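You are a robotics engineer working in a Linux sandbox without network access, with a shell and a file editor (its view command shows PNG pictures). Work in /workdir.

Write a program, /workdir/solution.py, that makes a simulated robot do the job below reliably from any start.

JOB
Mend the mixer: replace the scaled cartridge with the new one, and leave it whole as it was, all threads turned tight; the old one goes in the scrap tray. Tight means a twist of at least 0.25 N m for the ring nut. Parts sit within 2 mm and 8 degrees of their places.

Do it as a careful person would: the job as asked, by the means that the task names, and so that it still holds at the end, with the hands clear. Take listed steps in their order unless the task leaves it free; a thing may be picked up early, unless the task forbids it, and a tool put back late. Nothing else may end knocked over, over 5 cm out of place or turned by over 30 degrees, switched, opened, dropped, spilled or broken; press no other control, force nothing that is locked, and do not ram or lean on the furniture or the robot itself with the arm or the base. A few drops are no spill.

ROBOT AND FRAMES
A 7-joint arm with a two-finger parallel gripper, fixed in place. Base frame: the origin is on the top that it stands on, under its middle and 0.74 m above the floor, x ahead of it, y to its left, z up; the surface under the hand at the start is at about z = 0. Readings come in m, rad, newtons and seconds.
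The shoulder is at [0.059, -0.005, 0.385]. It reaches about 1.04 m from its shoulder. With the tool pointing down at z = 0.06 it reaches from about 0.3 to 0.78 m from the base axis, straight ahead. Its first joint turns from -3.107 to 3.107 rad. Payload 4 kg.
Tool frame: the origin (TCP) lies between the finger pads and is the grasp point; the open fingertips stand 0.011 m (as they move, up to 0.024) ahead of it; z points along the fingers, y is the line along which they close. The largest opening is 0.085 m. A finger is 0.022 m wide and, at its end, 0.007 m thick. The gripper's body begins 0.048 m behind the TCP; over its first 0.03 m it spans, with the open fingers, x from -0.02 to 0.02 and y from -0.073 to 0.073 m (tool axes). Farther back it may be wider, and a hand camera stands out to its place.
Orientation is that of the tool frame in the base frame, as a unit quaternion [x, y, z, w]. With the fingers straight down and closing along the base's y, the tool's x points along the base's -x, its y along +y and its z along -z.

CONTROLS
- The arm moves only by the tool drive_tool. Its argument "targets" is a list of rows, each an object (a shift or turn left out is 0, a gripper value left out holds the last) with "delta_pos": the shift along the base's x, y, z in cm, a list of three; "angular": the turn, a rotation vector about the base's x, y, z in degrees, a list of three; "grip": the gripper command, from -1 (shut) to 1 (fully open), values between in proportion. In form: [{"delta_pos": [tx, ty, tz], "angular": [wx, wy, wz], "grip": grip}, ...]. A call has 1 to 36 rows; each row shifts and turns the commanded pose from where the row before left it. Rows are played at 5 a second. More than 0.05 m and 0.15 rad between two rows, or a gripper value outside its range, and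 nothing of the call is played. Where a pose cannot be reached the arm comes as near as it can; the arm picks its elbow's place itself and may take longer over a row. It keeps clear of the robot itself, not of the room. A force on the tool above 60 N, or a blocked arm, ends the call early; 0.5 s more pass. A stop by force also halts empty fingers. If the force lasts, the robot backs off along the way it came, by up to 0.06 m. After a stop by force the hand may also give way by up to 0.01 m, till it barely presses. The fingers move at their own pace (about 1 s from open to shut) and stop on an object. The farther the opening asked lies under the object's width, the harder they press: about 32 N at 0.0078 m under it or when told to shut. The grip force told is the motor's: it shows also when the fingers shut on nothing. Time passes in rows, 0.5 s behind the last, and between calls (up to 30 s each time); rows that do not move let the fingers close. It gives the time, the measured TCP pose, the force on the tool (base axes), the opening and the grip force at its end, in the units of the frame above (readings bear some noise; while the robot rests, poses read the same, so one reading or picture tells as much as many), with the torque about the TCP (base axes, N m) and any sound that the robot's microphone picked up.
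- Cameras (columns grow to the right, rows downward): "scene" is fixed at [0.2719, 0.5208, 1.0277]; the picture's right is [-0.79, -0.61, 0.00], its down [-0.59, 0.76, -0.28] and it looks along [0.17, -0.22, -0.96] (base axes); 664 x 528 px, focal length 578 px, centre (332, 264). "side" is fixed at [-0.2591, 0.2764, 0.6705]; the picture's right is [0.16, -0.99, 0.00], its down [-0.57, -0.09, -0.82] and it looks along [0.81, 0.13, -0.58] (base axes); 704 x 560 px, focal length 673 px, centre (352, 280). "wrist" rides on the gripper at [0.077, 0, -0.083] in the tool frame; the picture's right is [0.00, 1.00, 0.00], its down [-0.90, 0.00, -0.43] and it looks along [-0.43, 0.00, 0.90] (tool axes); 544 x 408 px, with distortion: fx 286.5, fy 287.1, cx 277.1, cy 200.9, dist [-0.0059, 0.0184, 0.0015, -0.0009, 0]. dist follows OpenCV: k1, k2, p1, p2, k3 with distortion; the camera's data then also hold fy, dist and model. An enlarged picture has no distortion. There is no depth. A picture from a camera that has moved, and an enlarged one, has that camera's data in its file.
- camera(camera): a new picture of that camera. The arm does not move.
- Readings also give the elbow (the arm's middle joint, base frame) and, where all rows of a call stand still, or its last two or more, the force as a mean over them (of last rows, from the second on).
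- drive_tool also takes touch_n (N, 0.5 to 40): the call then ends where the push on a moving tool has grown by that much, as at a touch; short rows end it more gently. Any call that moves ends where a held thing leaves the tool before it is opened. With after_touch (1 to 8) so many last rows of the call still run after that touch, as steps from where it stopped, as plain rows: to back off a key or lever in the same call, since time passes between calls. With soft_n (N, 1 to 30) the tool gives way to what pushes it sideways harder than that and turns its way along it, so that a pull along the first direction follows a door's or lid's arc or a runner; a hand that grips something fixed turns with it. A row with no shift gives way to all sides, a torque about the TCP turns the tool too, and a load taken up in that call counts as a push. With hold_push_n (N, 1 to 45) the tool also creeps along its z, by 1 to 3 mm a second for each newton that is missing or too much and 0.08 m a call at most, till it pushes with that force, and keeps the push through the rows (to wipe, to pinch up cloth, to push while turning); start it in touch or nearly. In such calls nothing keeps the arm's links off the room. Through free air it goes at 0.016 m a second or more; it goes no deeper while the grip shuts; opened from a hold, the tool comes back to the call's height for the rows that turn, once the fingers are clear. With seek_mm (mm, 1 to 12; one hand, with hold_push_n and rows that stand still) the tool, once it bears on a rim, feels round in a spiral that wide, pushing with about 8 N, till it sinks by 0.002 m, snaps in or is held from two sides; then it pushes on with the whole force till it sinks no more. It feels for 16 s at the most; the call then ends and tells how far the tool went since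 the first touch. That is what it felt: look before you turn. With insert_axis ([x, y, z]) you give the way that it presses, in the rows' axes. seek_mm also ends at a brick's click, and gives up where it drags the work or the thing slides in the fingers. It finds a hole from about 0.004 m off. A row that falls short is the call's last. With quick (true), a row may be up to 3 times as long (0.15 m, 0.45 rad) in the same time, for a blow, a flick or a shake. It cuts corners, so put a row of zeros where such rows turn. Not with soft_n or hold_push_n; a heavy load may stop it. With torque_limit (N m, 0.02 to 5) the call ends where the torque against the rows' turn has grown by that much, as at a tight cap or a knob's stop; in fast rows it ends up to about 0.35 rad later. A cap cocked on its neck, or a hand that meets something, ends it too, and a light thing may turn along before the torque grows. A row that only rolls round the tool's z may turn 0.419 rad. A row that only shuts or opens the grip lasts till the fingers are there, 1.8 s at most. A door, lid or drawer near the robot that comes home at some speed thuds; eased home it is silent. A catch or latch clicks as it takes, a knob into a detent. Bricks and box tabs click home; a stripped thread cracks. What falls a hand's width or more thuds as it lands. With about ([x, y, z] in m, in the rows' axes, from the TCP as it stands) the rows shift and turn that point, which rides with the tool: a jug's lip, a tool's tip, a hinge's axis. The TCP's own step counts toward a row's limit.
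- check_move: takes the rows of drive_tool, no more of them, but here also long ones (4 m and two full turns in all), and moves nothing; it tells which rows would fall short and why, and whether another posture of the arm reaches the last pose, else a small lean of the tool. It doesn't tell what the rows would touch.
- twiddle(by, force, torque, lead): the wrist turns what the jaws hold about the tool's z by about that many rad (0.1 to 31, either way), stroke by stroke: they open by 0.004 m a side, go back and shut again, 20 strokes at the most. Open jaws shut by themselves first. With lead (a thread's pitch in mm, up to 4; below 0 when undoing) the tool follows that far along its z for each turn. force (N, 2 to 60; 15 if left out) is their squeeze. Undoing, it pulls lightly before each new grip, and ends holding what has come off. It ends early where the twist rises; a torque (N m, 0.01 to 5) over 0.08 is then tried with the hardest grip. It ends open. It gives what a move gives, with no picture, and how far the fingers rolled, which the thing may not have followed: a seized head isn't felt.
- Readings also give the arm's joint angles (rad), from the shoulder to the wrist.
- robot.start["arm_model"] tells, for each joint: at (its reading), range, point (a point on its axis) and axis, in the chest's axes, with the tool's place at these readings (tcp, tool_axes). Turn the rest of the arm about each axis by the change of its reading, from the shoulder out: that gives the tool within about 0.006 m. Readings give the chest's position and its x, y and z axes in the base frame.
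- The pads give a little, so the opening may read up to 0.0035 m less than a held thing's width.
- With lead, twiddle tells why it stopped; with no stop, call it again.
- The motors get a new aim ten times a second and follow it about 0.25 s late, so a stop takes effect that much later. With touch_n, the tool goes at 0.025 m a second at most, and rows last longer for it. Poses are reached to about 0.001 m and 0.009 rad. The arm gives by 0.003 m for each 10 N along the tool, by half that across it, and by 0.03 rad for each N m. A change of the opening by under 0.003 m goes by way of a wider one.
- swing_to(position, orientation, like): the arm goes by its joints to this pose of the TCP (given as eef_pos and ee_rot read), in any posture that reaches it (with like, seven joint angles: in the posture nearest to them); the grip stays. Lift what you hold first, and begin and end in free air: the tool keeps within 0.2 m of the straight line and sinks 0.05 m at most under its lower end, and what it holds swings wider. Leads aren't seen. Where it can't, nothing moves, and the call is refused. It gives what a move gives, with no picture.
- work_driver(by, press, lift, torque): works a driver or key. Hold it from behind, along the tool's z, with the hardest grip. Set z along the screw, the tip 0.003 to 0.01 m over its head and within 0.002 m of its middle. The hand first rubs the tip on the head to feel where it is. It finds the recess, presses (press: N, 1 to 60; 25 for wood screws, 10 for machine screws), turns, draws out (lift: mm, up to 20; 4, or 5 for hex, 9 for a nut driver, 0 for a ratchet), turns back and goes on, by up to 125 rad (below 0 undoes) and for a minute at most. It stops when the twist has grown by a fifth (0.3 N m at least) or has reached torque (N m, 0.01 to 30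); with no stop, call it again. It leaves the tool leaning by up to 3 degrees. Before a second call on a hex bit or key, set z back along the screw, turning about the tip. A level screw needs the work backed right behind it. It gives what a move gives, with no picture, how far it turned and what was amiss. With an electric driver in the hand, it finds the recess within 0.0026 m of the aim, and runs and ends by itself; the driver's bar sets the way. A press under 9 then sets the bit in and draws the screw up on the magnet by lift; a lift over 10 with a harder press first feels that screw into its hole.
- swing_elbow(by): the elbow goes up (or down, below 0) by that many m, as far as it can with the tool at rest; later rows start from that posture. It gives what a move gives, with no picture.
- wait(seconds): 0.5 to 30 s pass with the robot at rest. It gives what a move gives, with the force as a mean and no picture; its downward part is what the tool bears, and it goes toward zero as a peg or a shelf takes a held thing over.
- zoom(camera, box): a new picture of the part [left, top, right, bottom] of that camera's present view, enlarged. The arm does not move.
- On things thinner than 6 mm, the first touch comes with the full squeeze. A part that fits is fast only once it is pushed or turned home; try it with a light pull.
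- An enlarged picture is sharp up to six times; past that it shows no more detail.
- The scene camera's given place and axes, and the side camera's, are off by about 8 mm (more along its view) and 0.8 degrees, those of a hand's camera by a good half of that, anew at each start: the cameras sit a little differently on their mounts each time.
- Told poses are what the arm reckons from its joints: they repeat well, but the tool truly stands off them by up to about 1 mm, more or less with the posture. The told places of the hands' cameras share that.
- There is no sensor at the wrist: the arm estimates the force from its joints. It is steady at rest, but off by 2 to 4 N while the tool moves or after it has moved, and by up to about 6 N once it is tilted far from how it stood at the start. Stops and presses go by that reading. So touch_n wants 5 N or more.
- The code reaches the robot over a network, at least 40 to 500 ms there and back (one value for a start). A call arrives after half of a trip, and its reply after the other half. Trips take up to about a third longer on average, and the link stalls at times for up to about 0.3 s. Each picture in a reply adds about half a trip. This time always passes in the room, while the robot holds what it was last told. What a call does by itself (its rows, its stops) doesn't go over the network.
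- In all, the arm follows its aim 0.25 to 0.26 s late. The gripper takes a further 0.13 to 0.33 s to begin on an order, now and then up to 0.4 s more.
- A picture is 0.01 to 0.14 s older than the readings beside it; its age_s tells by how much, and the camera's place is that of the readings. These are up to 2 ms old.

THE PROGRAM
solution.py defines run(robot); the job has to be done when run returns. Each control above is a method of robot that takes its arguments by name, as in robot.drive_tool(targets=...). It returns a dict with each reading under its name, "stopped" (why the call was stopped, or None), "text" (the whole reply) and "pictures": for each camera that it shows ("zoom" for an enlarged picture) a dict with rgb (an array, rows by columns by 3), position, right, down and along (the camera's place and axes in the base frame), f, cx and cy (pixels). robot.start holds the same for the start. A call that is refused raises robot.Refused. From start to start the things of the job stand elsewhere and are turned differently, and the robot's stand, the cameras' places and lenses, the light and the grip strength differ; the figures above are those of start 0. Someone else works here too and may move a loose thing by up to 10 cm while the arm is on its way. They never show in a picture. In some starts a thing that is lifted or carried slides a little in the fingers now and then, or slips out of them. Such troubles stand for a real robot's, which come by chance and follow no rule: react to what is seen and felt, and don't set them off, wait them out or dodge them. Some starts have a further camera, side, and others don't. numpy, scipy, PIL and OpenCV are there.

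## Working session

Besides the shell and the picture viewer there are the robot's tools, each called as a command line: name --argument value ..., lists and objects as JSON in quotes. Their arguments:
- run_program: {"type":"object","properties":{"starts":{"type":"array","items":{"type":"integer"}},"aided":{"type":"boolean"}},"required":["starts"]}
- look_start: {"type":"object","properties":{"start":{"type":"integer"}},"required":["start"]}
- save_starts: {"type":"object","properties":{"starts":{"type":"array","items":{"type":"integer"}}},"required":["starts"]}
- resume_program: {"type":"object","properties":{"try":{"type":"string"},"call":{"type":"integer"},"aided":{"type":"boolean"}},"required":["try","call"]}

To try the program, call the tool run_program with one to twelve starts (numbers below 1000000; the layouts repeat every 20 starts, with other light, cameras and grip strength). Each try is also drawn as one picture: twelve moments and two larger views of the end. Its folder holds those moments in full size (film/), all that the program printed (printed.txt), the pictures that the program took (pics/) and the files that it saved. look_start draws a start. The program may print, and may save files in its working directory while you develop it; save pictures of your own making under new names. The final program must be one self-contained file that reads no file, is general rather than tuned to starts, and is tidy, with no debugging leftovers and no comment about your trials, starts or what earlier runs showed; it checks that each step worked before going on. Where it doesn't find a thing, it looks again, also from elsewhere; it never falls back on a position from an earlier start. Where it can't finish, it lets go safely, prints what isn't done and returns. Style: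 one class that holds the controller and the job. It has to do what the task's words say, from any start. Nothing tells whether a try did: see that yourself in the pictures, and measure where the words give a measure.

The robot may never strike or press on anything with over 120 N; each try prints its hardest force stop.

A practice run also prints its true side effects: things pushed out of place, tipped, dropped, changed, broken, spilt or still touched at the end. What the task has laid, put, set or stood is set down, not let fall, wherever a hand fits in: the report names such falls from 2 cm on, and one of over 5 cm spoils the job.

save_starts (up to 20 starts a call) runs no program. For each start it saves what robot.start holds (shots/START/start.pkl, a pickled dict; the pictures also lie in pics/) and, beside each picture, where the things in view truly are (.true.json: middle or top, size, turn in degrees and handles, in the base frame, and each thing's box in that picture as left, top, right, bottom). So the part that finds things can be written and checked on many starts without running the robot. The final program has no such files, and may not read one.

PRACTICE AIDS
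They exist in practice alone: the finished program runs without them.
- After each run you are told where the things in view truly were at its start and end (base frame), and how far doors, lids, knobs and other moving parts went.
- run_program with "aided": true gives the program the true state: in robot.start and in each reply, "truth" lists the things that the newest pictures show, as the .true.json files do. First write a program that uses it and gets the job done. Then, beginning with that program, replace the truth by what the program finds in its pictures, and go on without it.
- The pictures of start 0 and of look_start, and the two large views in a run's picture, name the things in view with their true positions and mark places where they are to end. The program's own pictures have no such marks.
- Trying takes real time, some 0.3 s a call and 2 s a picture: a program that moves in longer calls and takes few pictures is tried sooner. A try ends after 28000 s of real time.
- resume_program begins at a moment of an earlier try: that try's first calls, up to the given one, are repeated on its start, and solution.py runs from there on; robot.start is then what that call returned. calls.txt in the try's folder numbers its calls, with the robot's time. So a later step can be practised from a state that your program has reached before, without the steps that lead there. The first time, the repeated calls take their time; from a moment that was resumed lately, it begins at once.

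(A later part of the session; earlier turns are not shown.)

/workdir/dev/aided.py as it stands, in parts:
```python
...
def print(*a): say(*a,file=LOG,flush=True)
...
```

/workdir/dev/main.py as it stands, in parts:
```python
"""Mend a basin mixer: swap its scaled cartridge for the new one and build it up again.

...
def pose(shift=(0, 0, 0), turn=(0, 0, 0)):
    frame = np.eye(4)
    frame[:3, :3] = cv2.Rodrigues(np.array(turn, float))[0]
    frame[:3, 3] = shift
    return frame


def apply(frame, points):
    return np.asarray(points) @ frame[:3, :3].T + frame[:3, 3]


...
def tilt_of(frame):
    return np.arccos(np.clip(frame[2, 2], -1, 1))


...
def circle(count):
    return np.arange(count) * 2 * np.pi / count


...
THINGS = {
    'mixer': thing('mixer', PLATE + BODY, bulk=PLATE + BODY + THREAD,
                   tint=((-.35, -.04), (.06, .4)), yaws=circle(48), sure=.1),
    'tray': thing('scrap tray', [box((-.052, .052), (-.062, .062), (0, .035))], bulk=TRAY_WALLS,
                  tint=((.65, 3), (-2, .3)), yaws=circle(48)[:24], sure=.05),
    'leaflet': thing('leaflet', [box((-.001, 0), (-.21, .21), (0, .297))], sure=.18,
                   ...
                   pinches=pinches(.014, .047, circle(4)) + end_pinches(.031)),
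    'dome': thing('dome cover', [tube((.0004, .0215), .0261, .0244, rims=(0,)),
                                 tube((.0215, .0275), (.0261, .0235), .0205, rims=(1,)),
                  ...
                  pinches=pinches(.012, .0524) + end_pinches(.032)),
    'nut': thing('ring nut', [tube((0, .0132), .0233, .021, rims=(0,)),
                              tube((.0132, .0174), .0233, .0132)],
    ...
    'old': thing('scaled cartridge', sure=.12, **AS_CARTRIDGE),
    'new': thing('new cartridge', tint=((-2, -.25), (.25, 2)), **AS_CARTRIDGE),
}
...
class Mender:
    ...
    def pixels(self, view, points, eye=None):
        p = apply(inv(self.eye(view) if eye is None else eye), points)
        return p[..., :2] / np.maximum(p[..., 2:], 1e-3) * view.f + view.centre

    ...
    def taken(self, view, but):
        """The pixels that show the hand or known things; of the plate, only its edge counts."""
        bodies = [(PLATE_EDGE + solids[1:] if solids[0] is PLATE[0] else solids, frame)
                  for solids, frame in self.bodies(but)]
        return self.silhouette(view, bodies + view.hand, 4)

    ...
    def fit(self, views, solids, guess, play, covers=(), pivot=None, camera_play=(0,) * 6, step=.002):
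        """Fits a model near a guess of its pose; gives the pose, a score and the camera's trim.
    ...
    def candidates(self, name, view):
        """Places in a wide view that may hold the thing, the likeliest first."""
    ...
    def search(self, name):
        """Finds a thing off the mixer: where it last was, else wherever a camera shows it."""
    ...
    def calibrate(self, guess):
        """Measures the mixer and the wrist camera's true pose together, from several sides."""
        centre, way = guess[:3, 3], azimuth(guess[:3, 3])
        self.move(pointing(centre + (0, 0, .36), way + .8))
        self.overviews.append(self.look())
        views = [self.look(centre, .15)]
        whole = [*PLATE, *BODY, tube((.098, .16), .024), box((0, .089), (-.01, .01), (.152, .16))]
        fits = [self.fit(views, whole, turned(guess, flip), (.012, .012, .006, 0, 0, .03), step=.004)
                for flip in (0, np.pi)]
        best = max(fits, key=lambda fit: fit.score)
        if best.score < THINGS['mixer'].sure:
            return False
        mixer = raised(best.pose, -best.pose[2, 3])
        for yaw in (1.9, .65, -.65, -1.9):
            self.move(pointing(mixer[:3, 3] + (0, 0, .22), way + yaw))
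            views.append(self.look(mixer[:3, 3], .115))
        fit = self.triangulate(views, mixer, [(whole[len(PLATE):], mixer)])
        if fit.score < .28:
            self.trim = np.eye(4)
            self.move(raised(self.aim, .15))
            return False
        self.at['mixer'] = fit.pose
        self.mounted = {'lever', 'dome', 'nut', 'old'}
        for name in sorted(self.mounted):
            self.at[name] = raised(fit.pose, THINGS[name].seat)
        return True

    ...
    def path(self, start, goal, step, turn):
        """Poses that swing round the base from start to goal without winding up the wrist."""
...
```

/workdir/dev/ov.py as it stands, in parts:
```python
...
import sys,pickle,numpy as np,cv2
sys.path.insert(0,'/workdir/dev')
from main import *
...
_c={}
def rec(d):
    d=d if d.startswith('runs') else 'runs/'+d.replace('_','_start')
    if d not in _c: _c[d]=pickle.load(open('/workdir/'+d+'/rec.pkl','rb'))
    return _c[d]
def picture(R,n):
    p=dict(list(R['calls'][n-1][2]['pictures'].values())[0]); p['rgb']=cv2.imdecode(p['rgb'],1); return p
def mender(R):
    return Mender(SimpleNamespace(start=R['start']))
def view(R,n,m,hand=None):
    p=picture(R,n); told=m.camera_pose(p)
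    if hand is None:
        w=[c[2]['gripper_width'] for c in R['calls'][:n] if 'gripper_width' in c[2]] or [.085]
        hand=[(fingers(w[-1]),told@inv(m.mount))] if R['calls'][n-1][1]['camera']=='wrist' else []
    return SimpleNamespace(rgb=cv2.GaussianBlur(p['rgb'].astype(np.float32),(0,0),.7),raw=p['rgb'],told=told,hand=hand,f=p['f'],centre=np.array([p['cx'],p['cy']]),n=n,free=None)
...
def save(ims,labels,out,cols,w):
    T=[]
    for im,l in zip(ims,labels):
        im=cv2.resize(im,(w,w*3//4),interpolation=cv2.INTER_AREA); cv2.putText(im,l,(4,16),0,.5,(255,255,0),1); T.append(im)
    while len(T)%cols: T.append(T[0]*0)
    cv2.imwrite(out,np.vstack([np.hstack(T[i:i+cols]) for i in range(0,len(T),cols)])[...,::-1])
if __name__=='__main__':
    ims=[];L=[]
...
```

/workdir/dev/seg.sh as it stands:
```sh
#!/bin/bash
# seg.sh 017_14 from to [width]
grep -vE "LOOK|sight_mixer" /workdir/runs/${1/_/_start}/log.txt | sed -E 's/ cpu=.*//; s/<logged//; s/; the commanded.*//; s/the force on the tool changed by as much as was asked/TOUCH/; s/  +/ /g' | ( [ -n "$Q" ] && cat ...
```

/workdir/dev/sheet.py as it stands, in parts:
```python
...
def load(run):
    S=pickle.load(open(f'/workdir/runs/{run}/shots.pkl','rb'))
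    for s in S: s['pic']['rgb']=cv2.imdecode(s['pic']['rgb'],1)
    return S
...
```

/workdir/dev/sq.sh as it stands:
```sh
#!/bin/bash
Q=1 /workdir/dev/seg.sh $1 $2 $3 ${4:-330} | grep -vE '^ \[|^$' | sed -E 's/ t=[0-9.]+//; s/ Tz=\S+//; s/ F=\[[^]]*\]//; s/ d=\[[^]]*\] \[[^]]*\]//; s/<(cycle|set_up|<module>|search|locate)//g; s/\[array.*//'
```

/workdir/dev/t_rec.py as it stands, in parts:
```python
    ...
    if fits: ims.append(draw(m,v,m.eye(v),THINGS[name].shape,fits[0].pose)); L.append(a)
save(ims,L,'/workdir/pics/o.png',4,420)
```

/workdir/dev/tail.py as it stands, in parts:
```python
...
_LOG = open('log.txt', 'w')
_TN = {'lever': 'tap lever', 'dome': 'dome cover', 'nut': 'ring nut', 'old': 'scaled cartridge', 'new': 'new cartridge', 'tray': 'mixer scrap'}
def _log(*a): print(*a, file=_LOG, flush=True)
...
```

```bash
cd /workdir; for s in 44 49; do echo == $s; grep -E "SETBACK|TURN|EXAMINE|STEP|REFUSED|confirm<grasp" runs/024_start$s/log.txt | sed -n '/lever slipped/,/STEP .* [dn]/p' | sed -E 's/ d=\[[^]]*\] \[[^]]*\]//; s/ cpu=.*//' | cut -c1-170 | head -40; done
```

```text
== 44
SETBACK the lever slipped out
STEP take_off lever
EXAMINE lever [0.5537 0.4387 0.0187] True true [0.6, -0.035, 0.019] 90
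TURN lever 180->90 w=0.047 lean=50 effort=17.1 clear=0.1453
57 LOOK confirm<grasp<set_up  f 641
   FIT 57 confirm<grasp<set_up ['lever'] score=0.054 at=[0.6954 0.4821 0.0307] err=[ 63.7 525.5  -3.8] yaw=-156 tilt=179.9/90
SETBACK the lever is no longer where it was
STEP take_off lever
EXAMINE lever [0.655  0.4203 0.0155] False true [0.6, -0.035, 0.019] 90
EXAMINE lever [0.5326 0.0633 0.0155] False true [0.6, -0.035, 0.019] 90
EXAMINE lever [0.757  0.4465 0.0155] True true [0.6, -0.035, 0.019] 90
TURN lever 90->90 w=0.031 lean=42 effort=17.4 clear=0.2506
92 LOOK confirm<grasp<set_up  f 604
   FIT 92 confirm<grasp<set_up ['lever'] score=0.070 at=[0.7866 0.4367 0.0231] err=[219.5 486.4  -0.6] yaw=38 tilt=90.9/90
SETBACK the lever is no longer where it was
STEP take_off lever
EXAMINE lever [0.8718 0.0103 0.0155] False true [0.6, -0.035, 0.019] 90
EXAMINE lever [0.5326 0.0633 0.0155] False true [0.6, -0.035, 0.019] 90
EXAMINE lever [ 0.9119 -0.1001  0.0187] False true [0.6, -0.035, 0.019] 90
EXAMINE lever [0.8711 0.0315 0.0187] False true [0.6, -0.035, 0.019] 90
EXAMINE lever [0.7061 0.4382 0.0155] True true [0.6, -0.035, 0.019] 90
TURN lever 90->90 w=0.031 lean=38 effort=15.7 clear=0.2270
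137 LOOK confirm<grasp<set_up  f 575
   FIT 137 confirm<grasp<set_up ['lever'] score=0.061 at=[0.7758 0.417  0.0231] err=[145.  470.7  -0.5] yaw=-147 tilt=90.1/90
SETBACK the lever is no longer where it was
STEP take_off lever
EXAMINE lever [ 0.8393 -0.0376  0.0187] False true [0.6, -0.035, 0.019] 90
EXAMINE lever [0.634  0.4376 0.0155] True true [0.6, -0.035, 0.019] 90
TURN lever 90->90 w=0.031 lean=12 effort=14.0 clear=0.2320
161 LOOK confirm<grasp<set_up  f 547
   FIT 161 confirm<grasp<set_up ['lever'] score=0.057 at=[0.6482 0.4247 0.0234] err=[ 82.6 470.4  -0.3] yaw=31 tilt=90.3/90
SETBACK the lever is no longer where it was
STEP take_off lever
EXAMINE lever [0.8757 0.0641 0.0155] False true [0.6, -0.035, 0.019] 90
EXAMINE lever [0.6878 0.4202 0.0155] False true [0.6, -0.035, 0.019] 90
EXAMINE lever [0.5326 0.0633 0.0155] True true [0.6, -0.035, 0.019] 90
TURN lever 90->30 w=0.047 lean=0 effort=8.9 clear=0.0049
194 LOOK confirm<grasp<set_up  f 568
   FIT 194 confirm<grasp<set_up ['lever'] score=0.218 at=[0.6093 0.0002 0.0234] err=[ 0.6  0.3 -0.5] yaw=-90 tilt=90.7/90
196 LOOK confirm<grasp<set_up  f 452
== 49
SETBACK the lever slipped out
STEP put_on lever
EXAMINE lever [0.5565 0.4882 0.0187] True true [0.656, 0.286, 0.019] 90
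TURN lever 90->90 w=0.031 lean=22 effort=14.6 clear=0.2630
357 LOOK confirm<grasp<set_up  f 519
   FIT 357 confirm<grasp<set_up ['lever'] score=0.110 at=[0.5837 0.5118 0.0225] err=[-39.3 240.5  -0.8] yaw=56 tilt=89.5/90
SETBACK the lever is no longer where it was
STEP put_on lever
EXAMINE lever [0.7024 0.4993 0.0187] True true [0.656, 0.286, 0.019] 90
TURN lever 90->90 w=0.031 lean=48 effort=17.7 clear=0.2328
378 LOOK confirm<grasp<set_up  f 604
   FIT 378 confirm<grasp<set_up ['lever'] score=0.054 at=[0.7725 0.4731 0.0223] err=[ 84.8 204.3  -1. ] yaw=-126 tilt=90.0/90
SETBACK the lever is no longer where it was
STEP put_on lever
EXAMINE lever [0.4886 0.4903 0.0187] False true [0.656, 0.286, 0.019] 90
EXAMINE lever [0.6306 0.4911 0.0187] True true [0.656, 0.286, 0.019] 90
TURN lever 90->90 w=0.031 lean=22 effort=14.4 clear=0.2494
402 LOOK confirm<grasp<set_up  f 518
   FIT 402 confirm<grasp<set_up ['lever'] score=0.116 at=[0.6093 0.5153 0.0222] err=[-13.9 214.3  -1.1] yaw=58 tilt=90.0/90
SETBACK the lever is no longer where it was
STEP put_on lever
EXAMINE lever [ 0.5003 -0.023   0.0155] False true [0.656, 0.286, 0.019] 90
EXAMINE lever [0.6536 0.2697 0.0187] True true [0.656, 0.286, 0.019] 90
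TURN lever 90->30 w=0.047 lean=-0 effort=8.7 clear=0.0331
436 LOOK confirm<grasp<set_up  f 516
   FIT 436 confirm<grasp<set_up ['lever'] score=0.221 at=[0.6199 0.2808 0.0231] err=[-0.4 -0.2 -0.7] yaw=91 tilt=90.6/90
438 LOOK confirm<grasp<set_up  f 398
   FIT 438 confirm<grasp<set_up ['lever'] score=0.246 at=[0.6197 0.281  0.0237] err=[-0.8  0.2 -0.4] yaw=91 tilt=91.3/90
REFUSED swing_to swing<hop<lower it found no way there; nothing moved
EXAMINE lever [0.6073 0.3458 0.0155] True true [0.609, 0.347, 0.016] 0
468 LOOK confirm<grasp<pick  f 521
   FIT 468 confirm<grasp<pick ['lever'] score=0.203 at=[0.6023 0.3124 0.    ] err=[-0.6 -2.3 -0.5] yaw=0 tilt=0.0/0
470 LOOK confirm<grasp<pick  f 403
   FIT 470 confirm<grasp<pick ['lever'] score=0.225 at=[0.6022 0.3123 0.    ] err=[-0.6 -2.4 -0.5] yaw=0 tilt=0.0/0
STEP let_go
```

```bash
cd /workdir; export OMP_NUM_THREADS=1; cat > dev/t_cand.py <<'E'
"""t_cand.py run name from to [picture views]: rank of the true candidate in each wide view, with present code"""
import sys,time; sys.path.insert(0,'/workdir/dev')
from ov import *
np.set_printoptions(precision=3,suppress=True,linewidth=200)
TN={'lever':'tap lever','dome':'dome cover','nut':'ring nut','old':'scaled cartridge','new':'new cartridge','tray':'scrap tray','leaflet':'leaflet'}
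def state(R,n,name):
    m=mender(R); F=[f for f in R['fits'] if 'triangulate' in f['who']][-1]
    m.trim=inv(view(R,F['views'][0],m).told)@F['eyes'][0]; m.at['mixer']=F['pose']; m.overviews=[view(R,1,m)]
    T={}
    for k,a,r in R['calls'][:n]:
        for t in r.get('truth') or []: T[t['name']]=t
    for k,tn in TN.items():
        if k!=name and tn in T and T[tn].get('tilt',0)<10:
            t=T[tn]; P=pose(t['centre'],(0,0,np.radians(t['yaw']-90)))
            m.at[k]=P@pose((.0965,0,-.133),(0,-.47,0)) if k=='leaflet' else P@pose(-THINGS[k].centre)
    m.handled.add(name); return m,T[TN[name]]
if __name__=='__main__':
    d,name,a,b=sys.argv[1:5]; R=rec(d); ims=[];L=[]
    for n in range(int(a),int(b)):
        k,ar,r=R['calls'][n-1]
        if k=='zoom' and r['pictures']['zoom']['f']<(300 if ar['camera']=='wrist' else 900):
            m,t=state(R,n,name); v=view(R,n,m); C=m.candidates(name,v)
            e=[norm(c[:2]-t['centre'][:2]) for c in C]; im=v.raw.copy(); im[m.taken(v,name)]//=2
            for i,c in enumerate(C[:8]): cv2.putText(im,str(i),tuple(m.pixels(v,c).astype(int)),0,.6,(0,255,0),2)
            cv2.circle(im,tuple(m.pixels(v,np.array(t['centre'])).astype(int)),30,(255,0,255),1)
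            print(n,ar['camera'],len(C),'true ranks',[i for i,x in enumerate(e) if x<.05]); ims.append(im); L.append(f'{d}:{n}')
    save(ims[:8],L[:8],'/workdir/pics/o.png',4,450)
E
python dev/t_cand.py 024_44 lever 38 92; python dev/t_cand.py 024_49 lever 335 380 | head -8; python dev/t_cand.py 024_44 lever 38 92 >/dev/null
```

```text
39 wrist 10 true ranks [0, 1]
42 wrist 9 true ranks [0]
61 wrist 12 true ranks [0, 1]
63 wrist 6 true ranks []
73 scene 32 true ranks [0]
342 wrist 5 true ranks []
344 wrist 7 true ranks [0, 2]
361 wrist 5 true ranks []
363 wrist 8 true ranks [0]
```

View /workdir/pics/o.png

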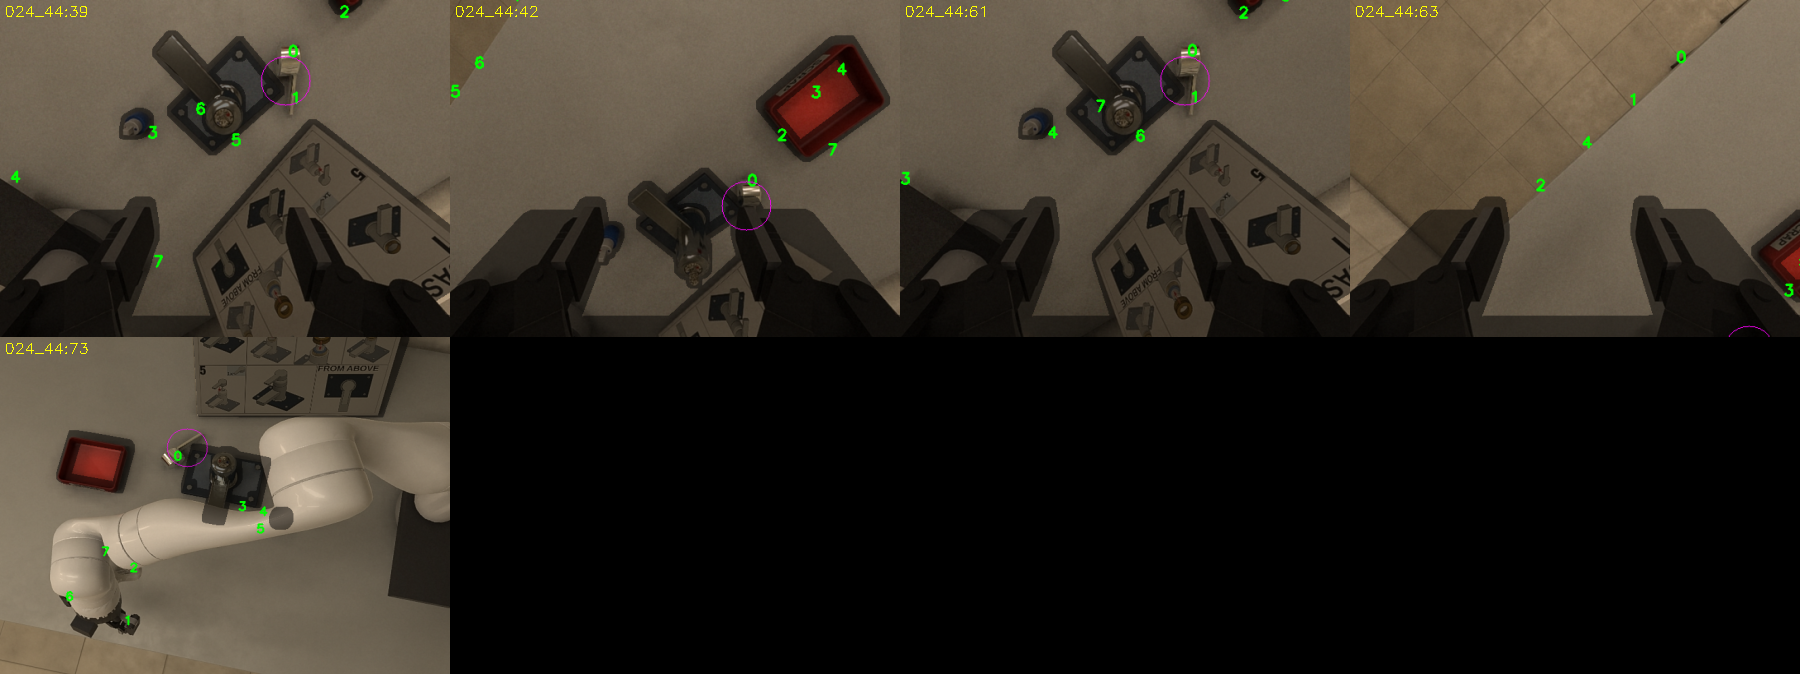

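```bash
cd /workdir; cat > dev/exstat.py <<'E'
import sys,re,collections,numpy as np
S=collections.defaultdict(list)
for d in sys.argv[1:]:
    fits=[]
    for l in open(d+'/log.txt'):
        m=re.match(r"\s+FIT (\d+) examine\S* \['(\w+)'\] score=([\d.]+).*?(err=\[(.*?)\].*tilt=([\d.]+)/(\d+))?( cpu|$)",l)
        m2=re.search(r"err=\[(.*?)\].*tilt=([\d.]+)/(\d+)",l)
        if m and m2: fits.append((float(m[3]),np.linalg.norm(np.array(m2[1].split(),float)),abs(float(m2[2])-float(m2[3])),int(m2[3]),m[1]))
        if l.startswith('EXAMINE') and fits:
            name=l.split()[1]; good=[f for f in fits if f[1]<8 and f[2]<20]; bad=[f for f in fits if not(f[1]<12 and f[2]<30)]
            tag=d.split('/')[-1].replace('start','')+':'+fits[0][4]
            if good: S[name,'true',round(fits[0][3]/90)*90].append((max(good)[0],max(bad,default=[0])[0],tag))
            else: S[name,'false',''].append((max(fits)[0],0,tag))
            fits=[]
for k in sorted(S,key=str):
    v=sorted(S[k],reverse=k[1]=='false'); print(k,len(v),' '.join('%.2f/%.2f(%s)'%x for x in v[:5]))
E
python dev/exstat.py runs/021_start* runs/024_start*
```

```text
('dome', 'false', '') 8 0.23/0.00(021_4:394) 0.23/0.00(021_4:328) 0.13/0.00(021_4:368) 0.12/0.00(021_4:372) 0.12/0.00(021_4:316)
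('dome', 'true', 180) 5 0.18/0.11(021_1:180) 0.21/0.14(021_4:229) 0.22/0.13(021_1:258) 0.23/0.13(021_2:301) 0.24/0.14(021_2:219)
('dome', 'true', 90) 5 0.20/0.07(021_1:289) 0.20/0.08(021_2:255) 0.23/0.09(021_2:331) 0.24/0.09(021_1:210) 0.27/0.09(021_4:259)
('lever', 'false', '') 18 0.23/0.00(024_44:49) 0.16/0.00(024_49:370) 0.15/0.00(024_44:84) 0.15/0.00(024_44:130) 0.14/0.00(024_49:391)
('lever', 'true', 0) 8 0.20/0.16(021_2:150) 0.20/0.14(021_4:141) 0.20/0.15(021_1:111) 0.20/0.15(021_1:137) 0.20/0.12(024_49:462)
('lever', 'true', 90) 3 0.20/0.15(024_49:430) 0.23/0.14(021_2:121) 0.23/0.17(024_44:188)
('new', 'true', 0) 1 0.32/0.11(024_45:46)
('new', 'true', 90) 4 0.18/0.11(021_4:44) 0.22/0.14(021_1:42) 0.27/0.16(021_4:71) 0.29/0.10(021_2:41)
('nut', 'true', 0) 6 0.18/0.12(021_2:524) 0.19/0.12(021_2:541) 0.19/0.12(021_2:507) 0.26/0.13(024_53:195) 0.27/0.14(021_4:551)
('nut', 'true', 180) 5 0.21/0.14(021_1:388) 0.21/0.14(024_49:195) 0.22/0.13(021_2:425) 0.22/0.14(021_4:480) 0.23/0.14(021_1:470)
('nut', 'true', 90) 5 0.27/0.07(021_1:497) 0.27/0.08(024_49:224) 0.27/0.09(021_1:414) 0.27/0.09(021_2:462) 0.28/0.10(021_4:506)
```

```bash
cd /workdir; cat > dev/best.py <<'E'
"""best.py run from to: best fit per view"""
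import sys,re
d='/workdir/runs/'+sys.argv[1].replace('_','_start'); a,b=int(sys.argv[2]),int(sys.argv[3]); B={}
for l in open(d+'/log.txt'):
    m=re.match(r"\s+FIT (\d+) (\S+) (\S+) score=([\d.]+)",l)
    if m and a<=int(m[1])<=b:
        k=(int(m[1]),m[2].split('<')[0]+'<'+m[2].split('<')[1],m[3]); e=re.search(r"err=.*tilt=\S+",l)
        if k not in B or float(m[4])>B[k][0]: B[k]=(float(m[4]),e[0] if e else '')
for k in B: print(*k,*B[k])
E
python dev/best.py 024_44 40 48; python dev/best.py 024_44 73 80;  python dev/best.py 024_49 343 350; echo; grep -B3 -A32 "STEP put_on dome" runs/024_start50/log.txt | head -0; awk '/STEP put_on dome/{f=1} f' runs/024_start50/log.txt | grep -v "LOOK\|recognise" | sed -E 's/ q=\[[^]]*\]//; s/ t=[0-9.]+//; s/ cpu=.*//; s/ Tz=\S+//; s/ lean=\S+//; s/<put_on//' | sed -n 12,40p | cut -c1-190
```

```text
43 recognise<spot ['lever'] 0.097 err=[42.1 48.9 -0.3] yaw=87 tilt=90.0/90
44 recognise<spot ['lever'] 0.111 err=[179.8 104.4  -3.5] yaw=39 tilt=180.0/90
45 recognise<spot ['lever'] 0.097 err=[267.2  58.8  -0.3] yaw=126 tilt=90.0/90
46 recognise<spot ['lever'] 0.119 err=[239.8  23.7  -7.3] yaw=-126 tilt=18.3/90
47 recognise<spot ['lever'] 0.142 err=[-46.3 473.7  -0.3] yaw=-145 tilt=90.0/90
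74 recognise<spot ['lever'] 0.135 err=[-59.1 480.2  -3.5] yaw=39 tilt=180.0/90
75 recognise<spot ['lever'] 0.136 err=[ 91.5 478.1  -3.5] yaw=-143 tilt=0.0/90
76 recognise<spot ['lever'] 0.116 err=[114.8 292.4  -3.5] yaw=41 tilt=180.0/90
77 recognise<spot ['lever'] 0.115 err=[114.8 292.3  -3.5] yaw=41 tilt=180.0/90
78 recognise<spot ['lever'] 0.189 err=[-67.4  98.3  -3.5] yaw=39 tilt=180.0/90
80 recognise<examine ['lever'] 0.083 err=[-122.5   24.2   -3.5] yaw=-135 tilt=180.0/90
80 examine<examine ['lever'] 0.115 err=[34.3 45.9  0.1] yaw=-83 tilt=86.9/90
345 recognise<spot ['lever'] 0.134 err=[-0.9  0.2 -0.3] yaw=91 tilt=90.0/90
346 recognise<spot ['lever'] 0.134 err=[-1.   0.3 -0.3] yaw=91 tilt=90.0/90
347 recognise<spot ['lever'] 0.121 err=[-267.1  234.6   -3.5] yaw=-33 tilt=0.0/90
348 recognise<spot ['lever'] 0.136 err=[-99.5 202.2  -0.3] yaw=-125 tilt=90.0/90
349 recognise<spot ['lever'] 0.101 err=[ 145.5 -167.1   -3.5] yaw=0 tilt=180.0/90

232 hop<seat p=[0.4743 0.1583 0.1451] psi=15.7 F=[0.1, 0.5, -1.4] w=0.0512  
233 hop<seat p=[ 0.4996 -0.0909  0.2096] psi=-13.7 F=[0.6, 0.7, -1.2] w=0.0512  
   FIT 234 check_hold<seat ['dome'] score=0.077 at=[ 0.4978 -0.0908  0.1857] d=[0.6 0.9 0.7] [ 0.1 -0.1  0. ] err=[ -1.2   0.1 -11.3] yaw=2 tilt=0.3/1
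   FIT 234 check_hold<seat ['dome'] score=0.255 at=[ 0.499  -0.0912  0.197 ] d=[ 0.3 -0.4 11.9] [-0.3  0.2 -0. ] err=[-0.2 -0.2 -0. ] yaw=2 tilt=0.6/1
   FIT 235 sight_mixer<seat ['mixer'] score=0.328 at=[ 0.4997 -0.0907  0.    ] d=[ 0. -0.  0.] [ 0.  0. -0.] 
236 seat<logged p=[ 0.4995 -0.0907  0.1977] psi=-13.7 F=[0.6, 0.3, 0.1] w=0.0512  
237 press_home<seat p=[ 0.4994 -0.0909  0.1335] psi=-13.7 F=[0.6, 0.2, -0.5] w=0.0512  
238 settle<press_home<seat p=[ 0.4994 -0.091   0.1333] psi=-14.3 F=[0.7, 0.2, -0.5] w=0.0512  
239 press_home<seat p=[ 0.5005 -0.0904  0.1181] psi=-14.1 F=[-0.5, 1.7, -0.5] w=0.0512 stopped in row 9: the force on the tool changed by as much as was asked; the commanded pose now lies on
240 press_home<seat p=[ 0.5004 -0.0905  0.118 ] psi=-14.0 F=[-0.9, 1.3, -0.4] w=0.0512 stopped in row 4: the force on the tool changed by as much as was asked; the commanded pose now lies on
241 press_home<seat p=[ 0.4994 -0.0902  0.1182] psi=-17.8 F=[0.4, -0.4, 6.9] w=0.0512  ['the tool went since the first touch: [-0.0009, 0.0005, 0.0002]']
242 seat<logged p=[ 0.4978 -0.0894  0.193 ] psi=-18.2 F=[0.7, -0.3, -1.7] w=0.0512  
243 hop<seat p=[ 0.4979 -0.091   0.1927] psi=-14.6 F=[0.1, -0.3, -1.8] w=0.0512  
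244 settle<hop<seat p=[ 0.499  -0.0913  0.196 ] psi=-14.6 F=[0.4, -0.5, -2.2] w=0.0512  
   FIT 245 check_hold<seat ['dome'] score=0.091 at=[ 0.4978 -0.0912  0.1836] d=[ 0.3  0.6 -0. ] [0. 0. 0.] err=[-1.2 -0.2 -5.4] yaw=3 tilt=0.1/0
   FIT 245 check_hold<seat ['dome'] score=0.240 at=[ 0.4982 -0.0915  0.1892] d=[0.1 0.3 5.6] [0.1 0.  0. ] err=[-0.8 -0.4  0.2] yaw=3 tilt=0.0/0
   FIT 246 sight_mixer<seat ['mixer'] score=0.352 at=[ 0.4997 -0.0907  0.    ] d=[ 0. -0.  0.] [ 0.  0. -0.] 
247 seat<logged p=[ 0.4995 -0.0914  0.1901] psi=-14.6 F=[0.3, 0.1, -1.4] w=0.0512  
248 press_home<seat p=[ 0.4994 -0.0911  0.1267] psi=-14.6 F=[0.6, 0.7, -0.9] w=0.0512  
249 settle<press_home<seat p=[ 0.5005 -0.0912  0.1274] psi=-14.6 F=[0.2, 0.8, -1.2] w=0.0512  
250 settle<press_home<seat p=[ 0.4991 -0.0908  0.1273] psi=-14.1 F=[0.7, 0.9, -1.4] w=0.0512  
251 settle<press_home<seat p=[ 0.5002 -0.0911  0.1275] psi=-14.1 F=[0.7, 0.7, -1.7] w=0.0512  
252 press_home<seat p=[ 0.5004 -0.0907  0.1183] psi=-14.1 F=[0.3, 1.0, 0.5] w=0.0512 stopped in row 7: the force on the tool changed by as much as was asked; the commanded pose now lies on t
253 press_home<seat p=[ 0.5006 -0.0909  0.1183] psi=-14.2 F=[1.0, 1.0, -0.1] w=0.0512 stopped in row 3: the force on the tool changed by as much as was asked; the commanded pose now lies on 
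254 press_home<seat p=[ 0.5008 -0.0893  0.1177] psi=-13.8 F=[1.1, 7.0, 7.9] w=0.0512  ['the tool went since the first touch: [0.0003, 0.0019, -0.0004]']
255 seat<logged p=[ 0.4982 -0.094   0.1885] psi=-15.1 F=[-0.3, 0.3, -2.2] w=0.0512  
256 hop<seat p=[ 0.498  -0.0939  0.2008] psi=-15.1 F=[0.5, 0.6, -1.9] w=0.0512  
257 hop<seat p=[ 0.4975 -0.0958  0.2016] psi=-15.5 F=[0.4, 0.7, -0.6] w=0.0512  
258 hop<seat p=[ 0.4974 -0.0959  0.1886] psi=-15.5 F=[-0.5, 0.3, 0.0] w=0.0512  
```

```bash
cd /workdir; f() { grep -v "LOOK\|recognise" | sed -E 's/ q=\[[^]]*\]//; s/ t=[0-9.]+//; s/ cpu=.*//; s/ Tz=\S+//; s/<put_on//; s/stopped in row [0-9]+: the force on the tool changed.*/TOUCH/' | cut -c1-170; }; awk '/dome cover does not go home/{n++} n==1' runs/024_start50/log.txt | f | grep -E "check_hold|lower<|confirm|take_hold|press_home|snap" | head -32; echo; grep -B16 "found no footing" runs/024_start52/log.txt | f
```

```text
270 hop<lower<let_go p=[ 0.504  -0.0902  0.2044] psi=-18.8 lean=-0.9 F=[0.1, 0.3, -1.8] w=0.0512  
271 hop<lower<let_go p=[0.4778 0.1584 0.2045] psi=14.8 lean=0.3 F=[-0.7, -0.3, -1.4] w=0.0512  
272 hop<lower<let_go p=[0.4785 0.1588 0.1083] psi=14.8 lean=0.0 F=[0.5, 0.6, -0.2] w=0.0512  
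273 hop<lower<let_go p=[0.4784 0.1581 0.0513] psi=14.8 lean=0.1 F=[0.3, -0.2, -0.5] w=0.0512  
   FIT 275 check_hold<lower<let_go ['dome'] score=0.249 at=[0.4748 0.158  0.0446] d=[-0. -0. -0.] [ 0. -0.  0.] err=[-0.3 -1.  -0.4] yaw=3 tilt=0.3/1
   FIT 275 check_hold<lower<let_go ['dome'] score=0.249 at=[0.4748 0.158  0.0446] d=[-0. -0. -0.] [ 0. -0.  0.] err=[-0.3 -1.  -0.4] yaw=3 tilt=0.3/1
276 lower<let_go<<module> p=[0.476  0.1589 0.0206] psi=15.3 lean=0.1 F=[-0.7, -0.2, 4.8] w=0.0512  
277 lower<let_go<<module> p=[0.4761 0.159  0.0207] psi=15.3 lean=0.1 F=[0.3, 0.4, 0.1] w=0.0512 TOUCH
278 lower<let_go<<module> p=[0.476  0.1589 0.0207] psi=15.3 lean=0.0 F=[-0.2, 0.1, 0.2] w=0.0512 TOUCH
280 lower<let_go<<module> p=[0.4761 0.1589 0.0705] psi=15.3 lean=0.1 F=[0.8, 0.3, -1.9] w=0.0732  
   FIT 288 confirm<grasp<pick ['dome'] score=0.338 at=[0.4771 0.1595 0.    ] d=[0.5 0.1 0. ] [ 0.  0. -0.] err=[ 0.1 -0.5  0. ] yaw=3 tilt=0.0/0
   FIT 290 confirm<grasp<pick ['dome'] score=0.332 at=[0.4769 0.1597 0.    ] d=[0.3 0.1 0. ] [ 0.  0. -0.] err=[-0.1 -0.3  0. ] yaw=3 tilt=0.0/0
291 set_fingers<take_hold<grasp p=[0.4767 0.1598 0.0238] psi=15.3 lean=0.0 F=[0.0, 0.2, 0.3] w=0.0512  
   FIT 295 check_hold<seat ['dome'] score=0.082 at=[ 0.499  -0.0906  0.1844] d=[ 0.5 -0.3 -0.5] [-0.  0. -0.] err=[-0.   0.4 -9.6] yaw=3 tilt=0.3/0
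   FIT 295 check_hold<seat ['dome'] score=0.286 at=[ 0.4995 -0.0909  0.1944] d=[ 0.2 -0.8  9.5] [ 0.3 -0.1  0. ] err=[0.5 0.1 0.4] yaw=3 tilt=0.1/0
298 press_home<seat p=[ 0.4986 -0.0905  0.1352] psi=-14.4 lean=0.1 F=[1.2, 0.4, 0.8] w=0.0512  
299 press_home<seat p=[ 0.4992 -0.0903  0.1183] psi=-14.2 lean=0.3 F=[-0.1, -0.4, 1.0] w=0.0512 TOUCH
300 press_home<seat p=[ 0.4989 -0.0902  0.1183] psi=-14.6 lean=0.7 F=[-0.2, -0.3, 0.3] w=0.0512 TOUCH
301 press_home<seat p=[ 0.4996 -0.0888  0.118 ] psi=-15.1 lean=0.6 F=[0.4, 1.0, 7.1] w=0.0512  ['the tool went since the first touch: [0.0005, 0.0015, -0.0002]']
   FIT 306 check_hold<seat ['dome'] score=0.288 at=[ 0.4995 -0.0918  0.1847] d=[-0.  0.  0.] [0. 0. 0.] err=[-0.5 -0.8 -0.3] yaw=3 tilt=0.3/0
   FIT 306 check_hold<seat ['dome'] score=0.288 at=[ 0.4995 -0.0918  0.1847] d=[-0.  0.  0.] [0. 0. 0.] err=[-0.5 -0.8 -0.3] yaw=3 tilt=0.3/0
309 press_home<seat p=[ 0.4987 -0.0912  0.1354] psi=-14.8 lean=-0.1 F=[0.3, 0.2, -0.3] w=0.0512  
310 settle<press_home<seat p=[ 0.4985 -0.0904  0.1349] psi=-14.8 lean=0.4 F=[0.4, -0.1, -0.6] w=0.0512  
311 settle<press_home<seat p=[ 0.4987 -0.0903  0.1349] psi=-14.2 lean=0.3 F=[0.6, -0.6, -0.4] w=0.0512  
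312 settle<press_home<seat p=[ 0.4999 -0.0906  0.1359] psi=-14.8 lean=0.5 F=[-0.1, -0.6, -0.3] w=0.0512  
313 press_home<seat p=[ 0.4999 -0.0904  0.118 ] psi=-14.8 lean=0.5 F=[-0.4, 0.2, 0.8] w=0.0512 TOUCH
314 press_home<seat p=[ 0.4998 -0.0905  0.118 ] psi=-14.7 lean=0.6 F=[-0.2, -0.2, -0.4] w=0.0512 TOUCH
315 press_home<seat p=[ 0.4993 -0.0891  0.1181] psi=-16.9 lean=0.2 F=[3.0, 1.0, 7.5] w=0.0512  ['the tool went since the first touch: [-0.0007, 0.0014, 0.0]']
   FIT 320 check_hold<seat ['dome'] score=0.291 at=[ 0.4994 -0.0918  0.1851] d=[0. 0. 0.] [-0.  0.  0.] err=[ 0.4 -0.8  0.1] yaw=3 tilt=0.2/0
   FIT 320 check_hold<seat ['dome'] score=0.291 at=[ 0.4994 -0.0918  0.1851] d=[0. 0. 0.] [-0.  0.  0.] err=[ 0.4 -0.8  0.1] yaw=3 tilt=0.2/0
323 press_home<seat p=[ 0.4983 -0.0912  0.1347] psi=-14.5 lean=0.3 F=[0.3, -0.2, 0.0] w=0.0512  
324 settle<press_home<seat p=[ 0.4996 -0.0907  0.1355] psi=-14.9 lean=0.3 F=[0.4, -0.8, -0.8] w=0.0512  

139 hop<lower<scrap p=[ 0.8115 -0.0088  0.1897] psi=-0.5 lean=12.2 F=[-0.5, -2.6, -1.7] w=0.0088  
140 hop<lower<scrap p=[ 0.8116 -0.009   0.1898] psi=-0.5 lean=12.2 F=[-0.9, -3.4, 0.5] w=0.0088  
141 hop<lower<scrap p=[ 0.8117 -0.0088  0.1702] psi=-0.5 lean=12.2 F=[0.0, -1.2, -0.4] w=0.0088  
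142 hop<lower<scrap p=[ 0.8114 -0.0088  0.1316] psi=-0.5 lean=12.2 F=[0.2, -1.3, 0.7] w=0.0088  
   FIT 143 check_hold<lower<scrap ['old'] score=0.117 at=[ 0.8126 -0.0086  0.0491] d=[0.  0.2 0.2] [-0.1 -0.   0. ] err=[-0.6  0.7 16.2] yaw=-0 tilt=0.3/1
   FIT 143 check_hold<lower<scrap ['old'] score=0.146 at=[ 0.808  -0.0079  0.0483] d=[ 0.7  4.8 -0.6] [ 6.2 -0.1 -0. ] err=[-0.9  1.4 15.2] yaw=-0 tilt=6.0/1
144 lower<scrap<logged p=[ 0.8088 -0.0097  0.1045] psi=-0.6 lean=18.6 F=[-1.5, -4.1, 6.3] w=0.0088  
145 lower<scrap<logged p=[ 0.8091 -0.0091  0.1045] psi=-0.5 lean=18.6 F=[-0.2, -1.7, 0.7] w=0.0088 TOUCH
146 lower<scrap<logged p=[ 0.8078 -0.0098  0.1046] psi=-0.6 lean=18.4 F=[-0.2, -2.1, 0.3] w=0.0088 TOUCH
147 lower<scrap<logged p=[ 0.808  -0.0097  0.1046] psi=-0.6 lean=18.4 F=[-1.4, -2.0, 2.0] w=0.0088 TOUCH
148 lower<scrap<logged p=[ 0.8077 -0.0094  0.1046] psi=-0.6 lean=18.4 F=[-0.2, -1.1, 1.7] w=0.0088 TOUCH
SETBACK the scaled cartridge found no footing
```

```bash
cd /workdir; export OMP_NUM_THREADS=1; cat > dev/t_hold.py <<'E'
import sys,time,glob,collections,re; sys.path.insert(0,'/workdir/dev')
from ov import *
import ov
TN={'lever':'tap lever','dome':'dome cover','nut':'ring nut','old':'scaled cartridge','new':'new cartridge'}
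out=[]
for d in sys.argv[1:]:
    R=rec(d); m=mender(R); F=[f for f in R['fits'] if 'triangulate' in f['who']][-1]
    m.trim=inv(view(R,F['views'][0],m).told)@F['eyes'][0]; m.at['mixer']=F['pose']; seen=set()
    for f in R['fits']:
        n=f['views'][0]
        if not f['who'].startswith('check_hold') or n in seen: continue
        seen.add(n); name=f['name'][0]; item=THINGS[name]; v=view(R,n,m)
        tr=[t for t in R['calls'][n-1][2].get('truth',[]) if t['name']==TN[name]]
        if not tr: continue
        tr=tr[0]; tool=v.hand[0][1]; hold=inv(tool)@f['pose']; twist=.08*(name=='lever')
        def e(fit): return (fit.score,1000*norm((apply(fit.pose,item.centre)-tr['centre'])),abs(np.degrees(tilt_of(fit.pose))-tr['tilt']))
        row=[e(m.fit([v],item.shape,tool@hold,(.0005,.0004,.0005,.004,.006,twist/6),pivot=tool))]
        for down,pitch in ((0,0),(.01,0),(-.01,0),(0,.15),(0,-.15),(.01,.15),(.01,-.15),(.02,0)):
            row.append(e(m.fit([v],item.shape,tool@pose((0,0,down),(0,pitch,0))@hold,(.004,.0004,.005,.005,.08,twist),pivot=tool)))
        out.append((d.split('/')[-1].replace('start','')+':%d'%n,name,np.array(row)))
    ov._c.clear()
pickle.dump(out,open('/tmp/hold.pkl','wb'))
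E
python dev/t_hold.py runs/017_start* runs/020_start* runs/024_start*; cat > /tmp/a.py <<'E'
import pickle,numpy as np
O=pickle.load(open('/tmp/hold.pkl','rb'))
sure=dict(old=.12)
def old(r,s):
    b=0
    for i in (1,2,4,5,6,7,8):
        if r[i,0]>max(r[b,0],1.08*r[0,0]): b=i
        if r[b,0]>1.2*s: break
    return b if r[b,0]>s else 0
def new(k):
    def f(r,s):
        b=1+r[1:,0].argmax()
        return b if r[b,0]>max(k*r[0,0],s) else 0
    return f
for nm,f in (('old',old),('1.08',new(1.08)),('1.15',new(1.15)),('1.25',new(1.25))):
    bad=[(t,n,r[f(r,sure.get(n,.15))].round(2).tolist()) for t,n,r in O if r[f(r,sure.get(n,.15)),1]>3.5 or r[f(r,sure.get(n,.15)),2]>3]
    print(nm,len(O),len(bad),bad)
E
python /tmp/a.py | cut -c1-900
```

```text
old 224 6 [('017_13:35', 'lever', [0.21, 5.27, 1.84]), ('017_15:32', 'lever', [0.21, 4.77, 1.74]), ('017_20:54', 'lever', [0.18, 7.4, 2.63]), ('017_25:32', 'lever', [0.2, 3.97, 1.26]), ('024_53:36', 'lever', [0.19, 4.33, 4.26]), ('024_55:37', 'lever', [0.19, 10.34, 9.08])]
1.08 224 9 [('017_13:35', 'lever', [0.21, 5.59, 2.17]), ('017_15:32', 'lever', [0.21, 5.09, 2.06]), ('017_17:131', 'old', [0.24, 9.34, 2.38]), ('017_20:54', 'lever', [0.19, 7.8, 2.82]), ('017_25:32', 'lever', [0.2, 3.97, 1.26]), ('017_29:32', 'lever', [0.22, 4.69, 3.05]), ('024_52:153', 'old', [0.18, 28.78, 0.03]), ('024_53:36', 'lever', [0.19, 4.33, 4.26]), ('024_55:37', 'lever', [0.19, 9.98, 8.72])]
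1.15 224 5 [('017_15:32', 'lever', [0.21, 5.09, 2.06]), ('017_20:54', 'lever', [0.19, 7.8, 2.82]), ('024_52:153', 'old', [0.18, 28.78, 0.03]), ('024_53:36', 'lever', [0.19, 4.33, 4.26]), ('024_55:37', 'lever', [0.19, 9.98, 8.72])]
1.25 224 5 [('017_20:54', 'lever', [0.19, 7.8, 2.82]), ('020_40:148', 'old', [0.2, 3.71, 0.32]), ('024_52:153', 'old', [0.18, 28.78, 0.03]), ('024_53:36', 'lever', [0.19, 4.33, 4.26]), ('024_55:37', 'lever', [0.19, 9.98, 8.72])]
```

```bash
cd /workdir; export OMP_NUM_THREADS=1; cat > /tmp/a.py <<'E'
import pickle,numpy as np
np.set_printoptions(precision=2,suppress=True,linewidth=200)
O=pickle.load(open('/tmp/hold.pkl','rb'))
for t,n,r in O:
    if t in ('024_55:37','024_53:36','017_20:54','024_52:143','024_52:153','017_17:131'): print(t,n,' '.join('%.2f/%.0f/%.0f'%tuple(x) for x in r))
for name in ('lever','old','new','nut','dome'):
    A=[r for t,n,r in O if n==name]; ok=np.array([r[0,0] for r in A if r[0,1]<2.5]); sl=[(round(r[0,0],2),round(r[0,1])) for r in A if r[0,1]>3.5]
    print(name,len(A),'still ok',np.percentile(ok,[0,10,50,100]),'slid',[(float(a),b) for a,b in sl])
E
python /tmp/a.py; python dev/ov.py pics/o.png 4 450 024_55:37 024_53:36 024_52:143 024_52:153 024_55:37:0 017_20:54 017_17:131:0 024_45:36:-  2>&1 | tail -1
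```

```text
017_17:131 old 0.22/1/0 0.23/1/0 0.15/12/5 0.24/9/2 0.13/9/6 0.21/1/0 0.22/4/1 0.19/6/2 0.16/17/5
017_20:54 lever 0.12/5/6 0.18/7/3 0.17/4/2 0.17/4/1 0.19/7/3 0.16/1/3 0.19/8/3 0.16/1/3 0.12/11/5
024_52:143 old 0.12/16/1 0.14/15/5 0.20/1/1 0.17/28/2 0.19/1/1 0.16/24/0 0.20/1/1 0.17/14/13 0.21/2/1
024_52:153 old 0.13/17/1 0.16/3/0 0.16/2/1 0.18/29/0 0.10/16/2 0.14/10/5 0.16/1/1 0.14/9/5 0.11/15/8
024_53:36 lever 0.19/4/4 0.21/2/1 0.20/1/1 0.20/1/1 0.19/4/4 0.21/2/1 0.19/1/1 0.21/2/1 0.18/2/2
024_55:37 lever 0.09/20/14 0.13/14/3 0.19/10/9 0.11/34/13 0.16/11/11 0.14/14/3 0.16/11/13 0.19/10/9 0.18/2/5
lever 53 still ok [0.16 0.17 0.2  0.31] slid [(0.17, 4), (0.15, 6), (0.12, 5), (0.19, 4), (0.09, 20)]
old 29 still ok [0.19 0.2  0.21 0.24] slid [(0.16, 4), (0.2, 4), (0.12, 16), (0.13, 17)]
new 27 still ok [0.21 0.28 0.31 0.35] slid []
nut 54 still ok [0.21 0.24 0.25 0.31] slid [(0.1, 6), (0.08, 8)]
dome 61 still ok [0.22 0.25 0.28 0.31] slid [(0.1, 6), (0.1, 11), (0.1, 6), (0.09, 10)]
IndexError: list index out of range
```

```bash
cd /workdir; export OMP_NUM_THREADS=1; python dev/ov.py pics/o.png 3 600 024_55:37 024_53:36 017_20:54 024_52:143 024_52:153 017_17:131:0  2>&1 | tail -1; dev/sq.sh 024_55 33 42 | cut -c1-170
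```

```text
33 hop<lower<take_off p=[0.672 0.0355 0.2052] psi=1.0 lean=-0.0 w=0.0471 q=[ 0.16 0.9 0.21 1.12 -0.18 1.14 0.07] 
34 hop<lower<take_off p=[0.6718 0.0352 0.1171] psi=1.1 lean=0.0 w=0.0471 q=[ 0.14 1.01 0.19 1.18 -0.19 0.96 0.09] 
35 hop<lower<take_off p=[0.6713 0.0351 0.068 ] psi=1.1 lean=0.0 w=0.0471 q=[ 0.15 1.09 0.2 1.19 -0.23 0.88 0.11] 
36 settle<hop<lower p=[0.6726 0.0361 0.0685] psi=0.6 lean=-0.1 w=0.0471 q=[ 0.15 1.09 0.2 1.18 -0.23 0.89 0.1 ] 
 FIT 37 check_hold<lower<take_off ['lever'] score=0.192 at=[0.6804 0.0365 0.0385] err=[5.4 0.4 9.2] yaw=-0 tilt=4.7/14
38 lower<take_off p=[0.6613 0.0364 0.0421] psi=1.0 lean=4.7 w=0.0471 q=[ 0.16 1.07 0.18 1.35 -0.25 0.65 0.13] 
39 lower<take_off p=[0.6621 0.0365 0.0375] psi=1.0 lean=4.7 w=0.0471 q=[ 0.16 1.08 0.18 1.35 -0.25 0.65 0.13] stopped in row 5: TOUCH
40 lower<take_off p=[0.6616 0.0364 0.0372] psi=1.1 lean=5.0 w=0.0471 q=[ 0.15 1.08 0.18 1.36 -0.25 0.64 0.14] stopped in row 4: TOUCH
41 set_fingers<release<lower p=[0.6617 0.0363 0.0371] psi=1.1 lean=4.5 w=0.0692 q=[ 0.15 1.08 0.18 1.35 -0.25 0.65 0.13] 
42 lower<take_off p=[0.6574 0.0363 0.0874] psi=1.1 lean=4.5 w=0.0692 q=[ 0.16 0.99 0.19 1.37 -0.23 0.72 0.12] 
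STEP take_off dome
```

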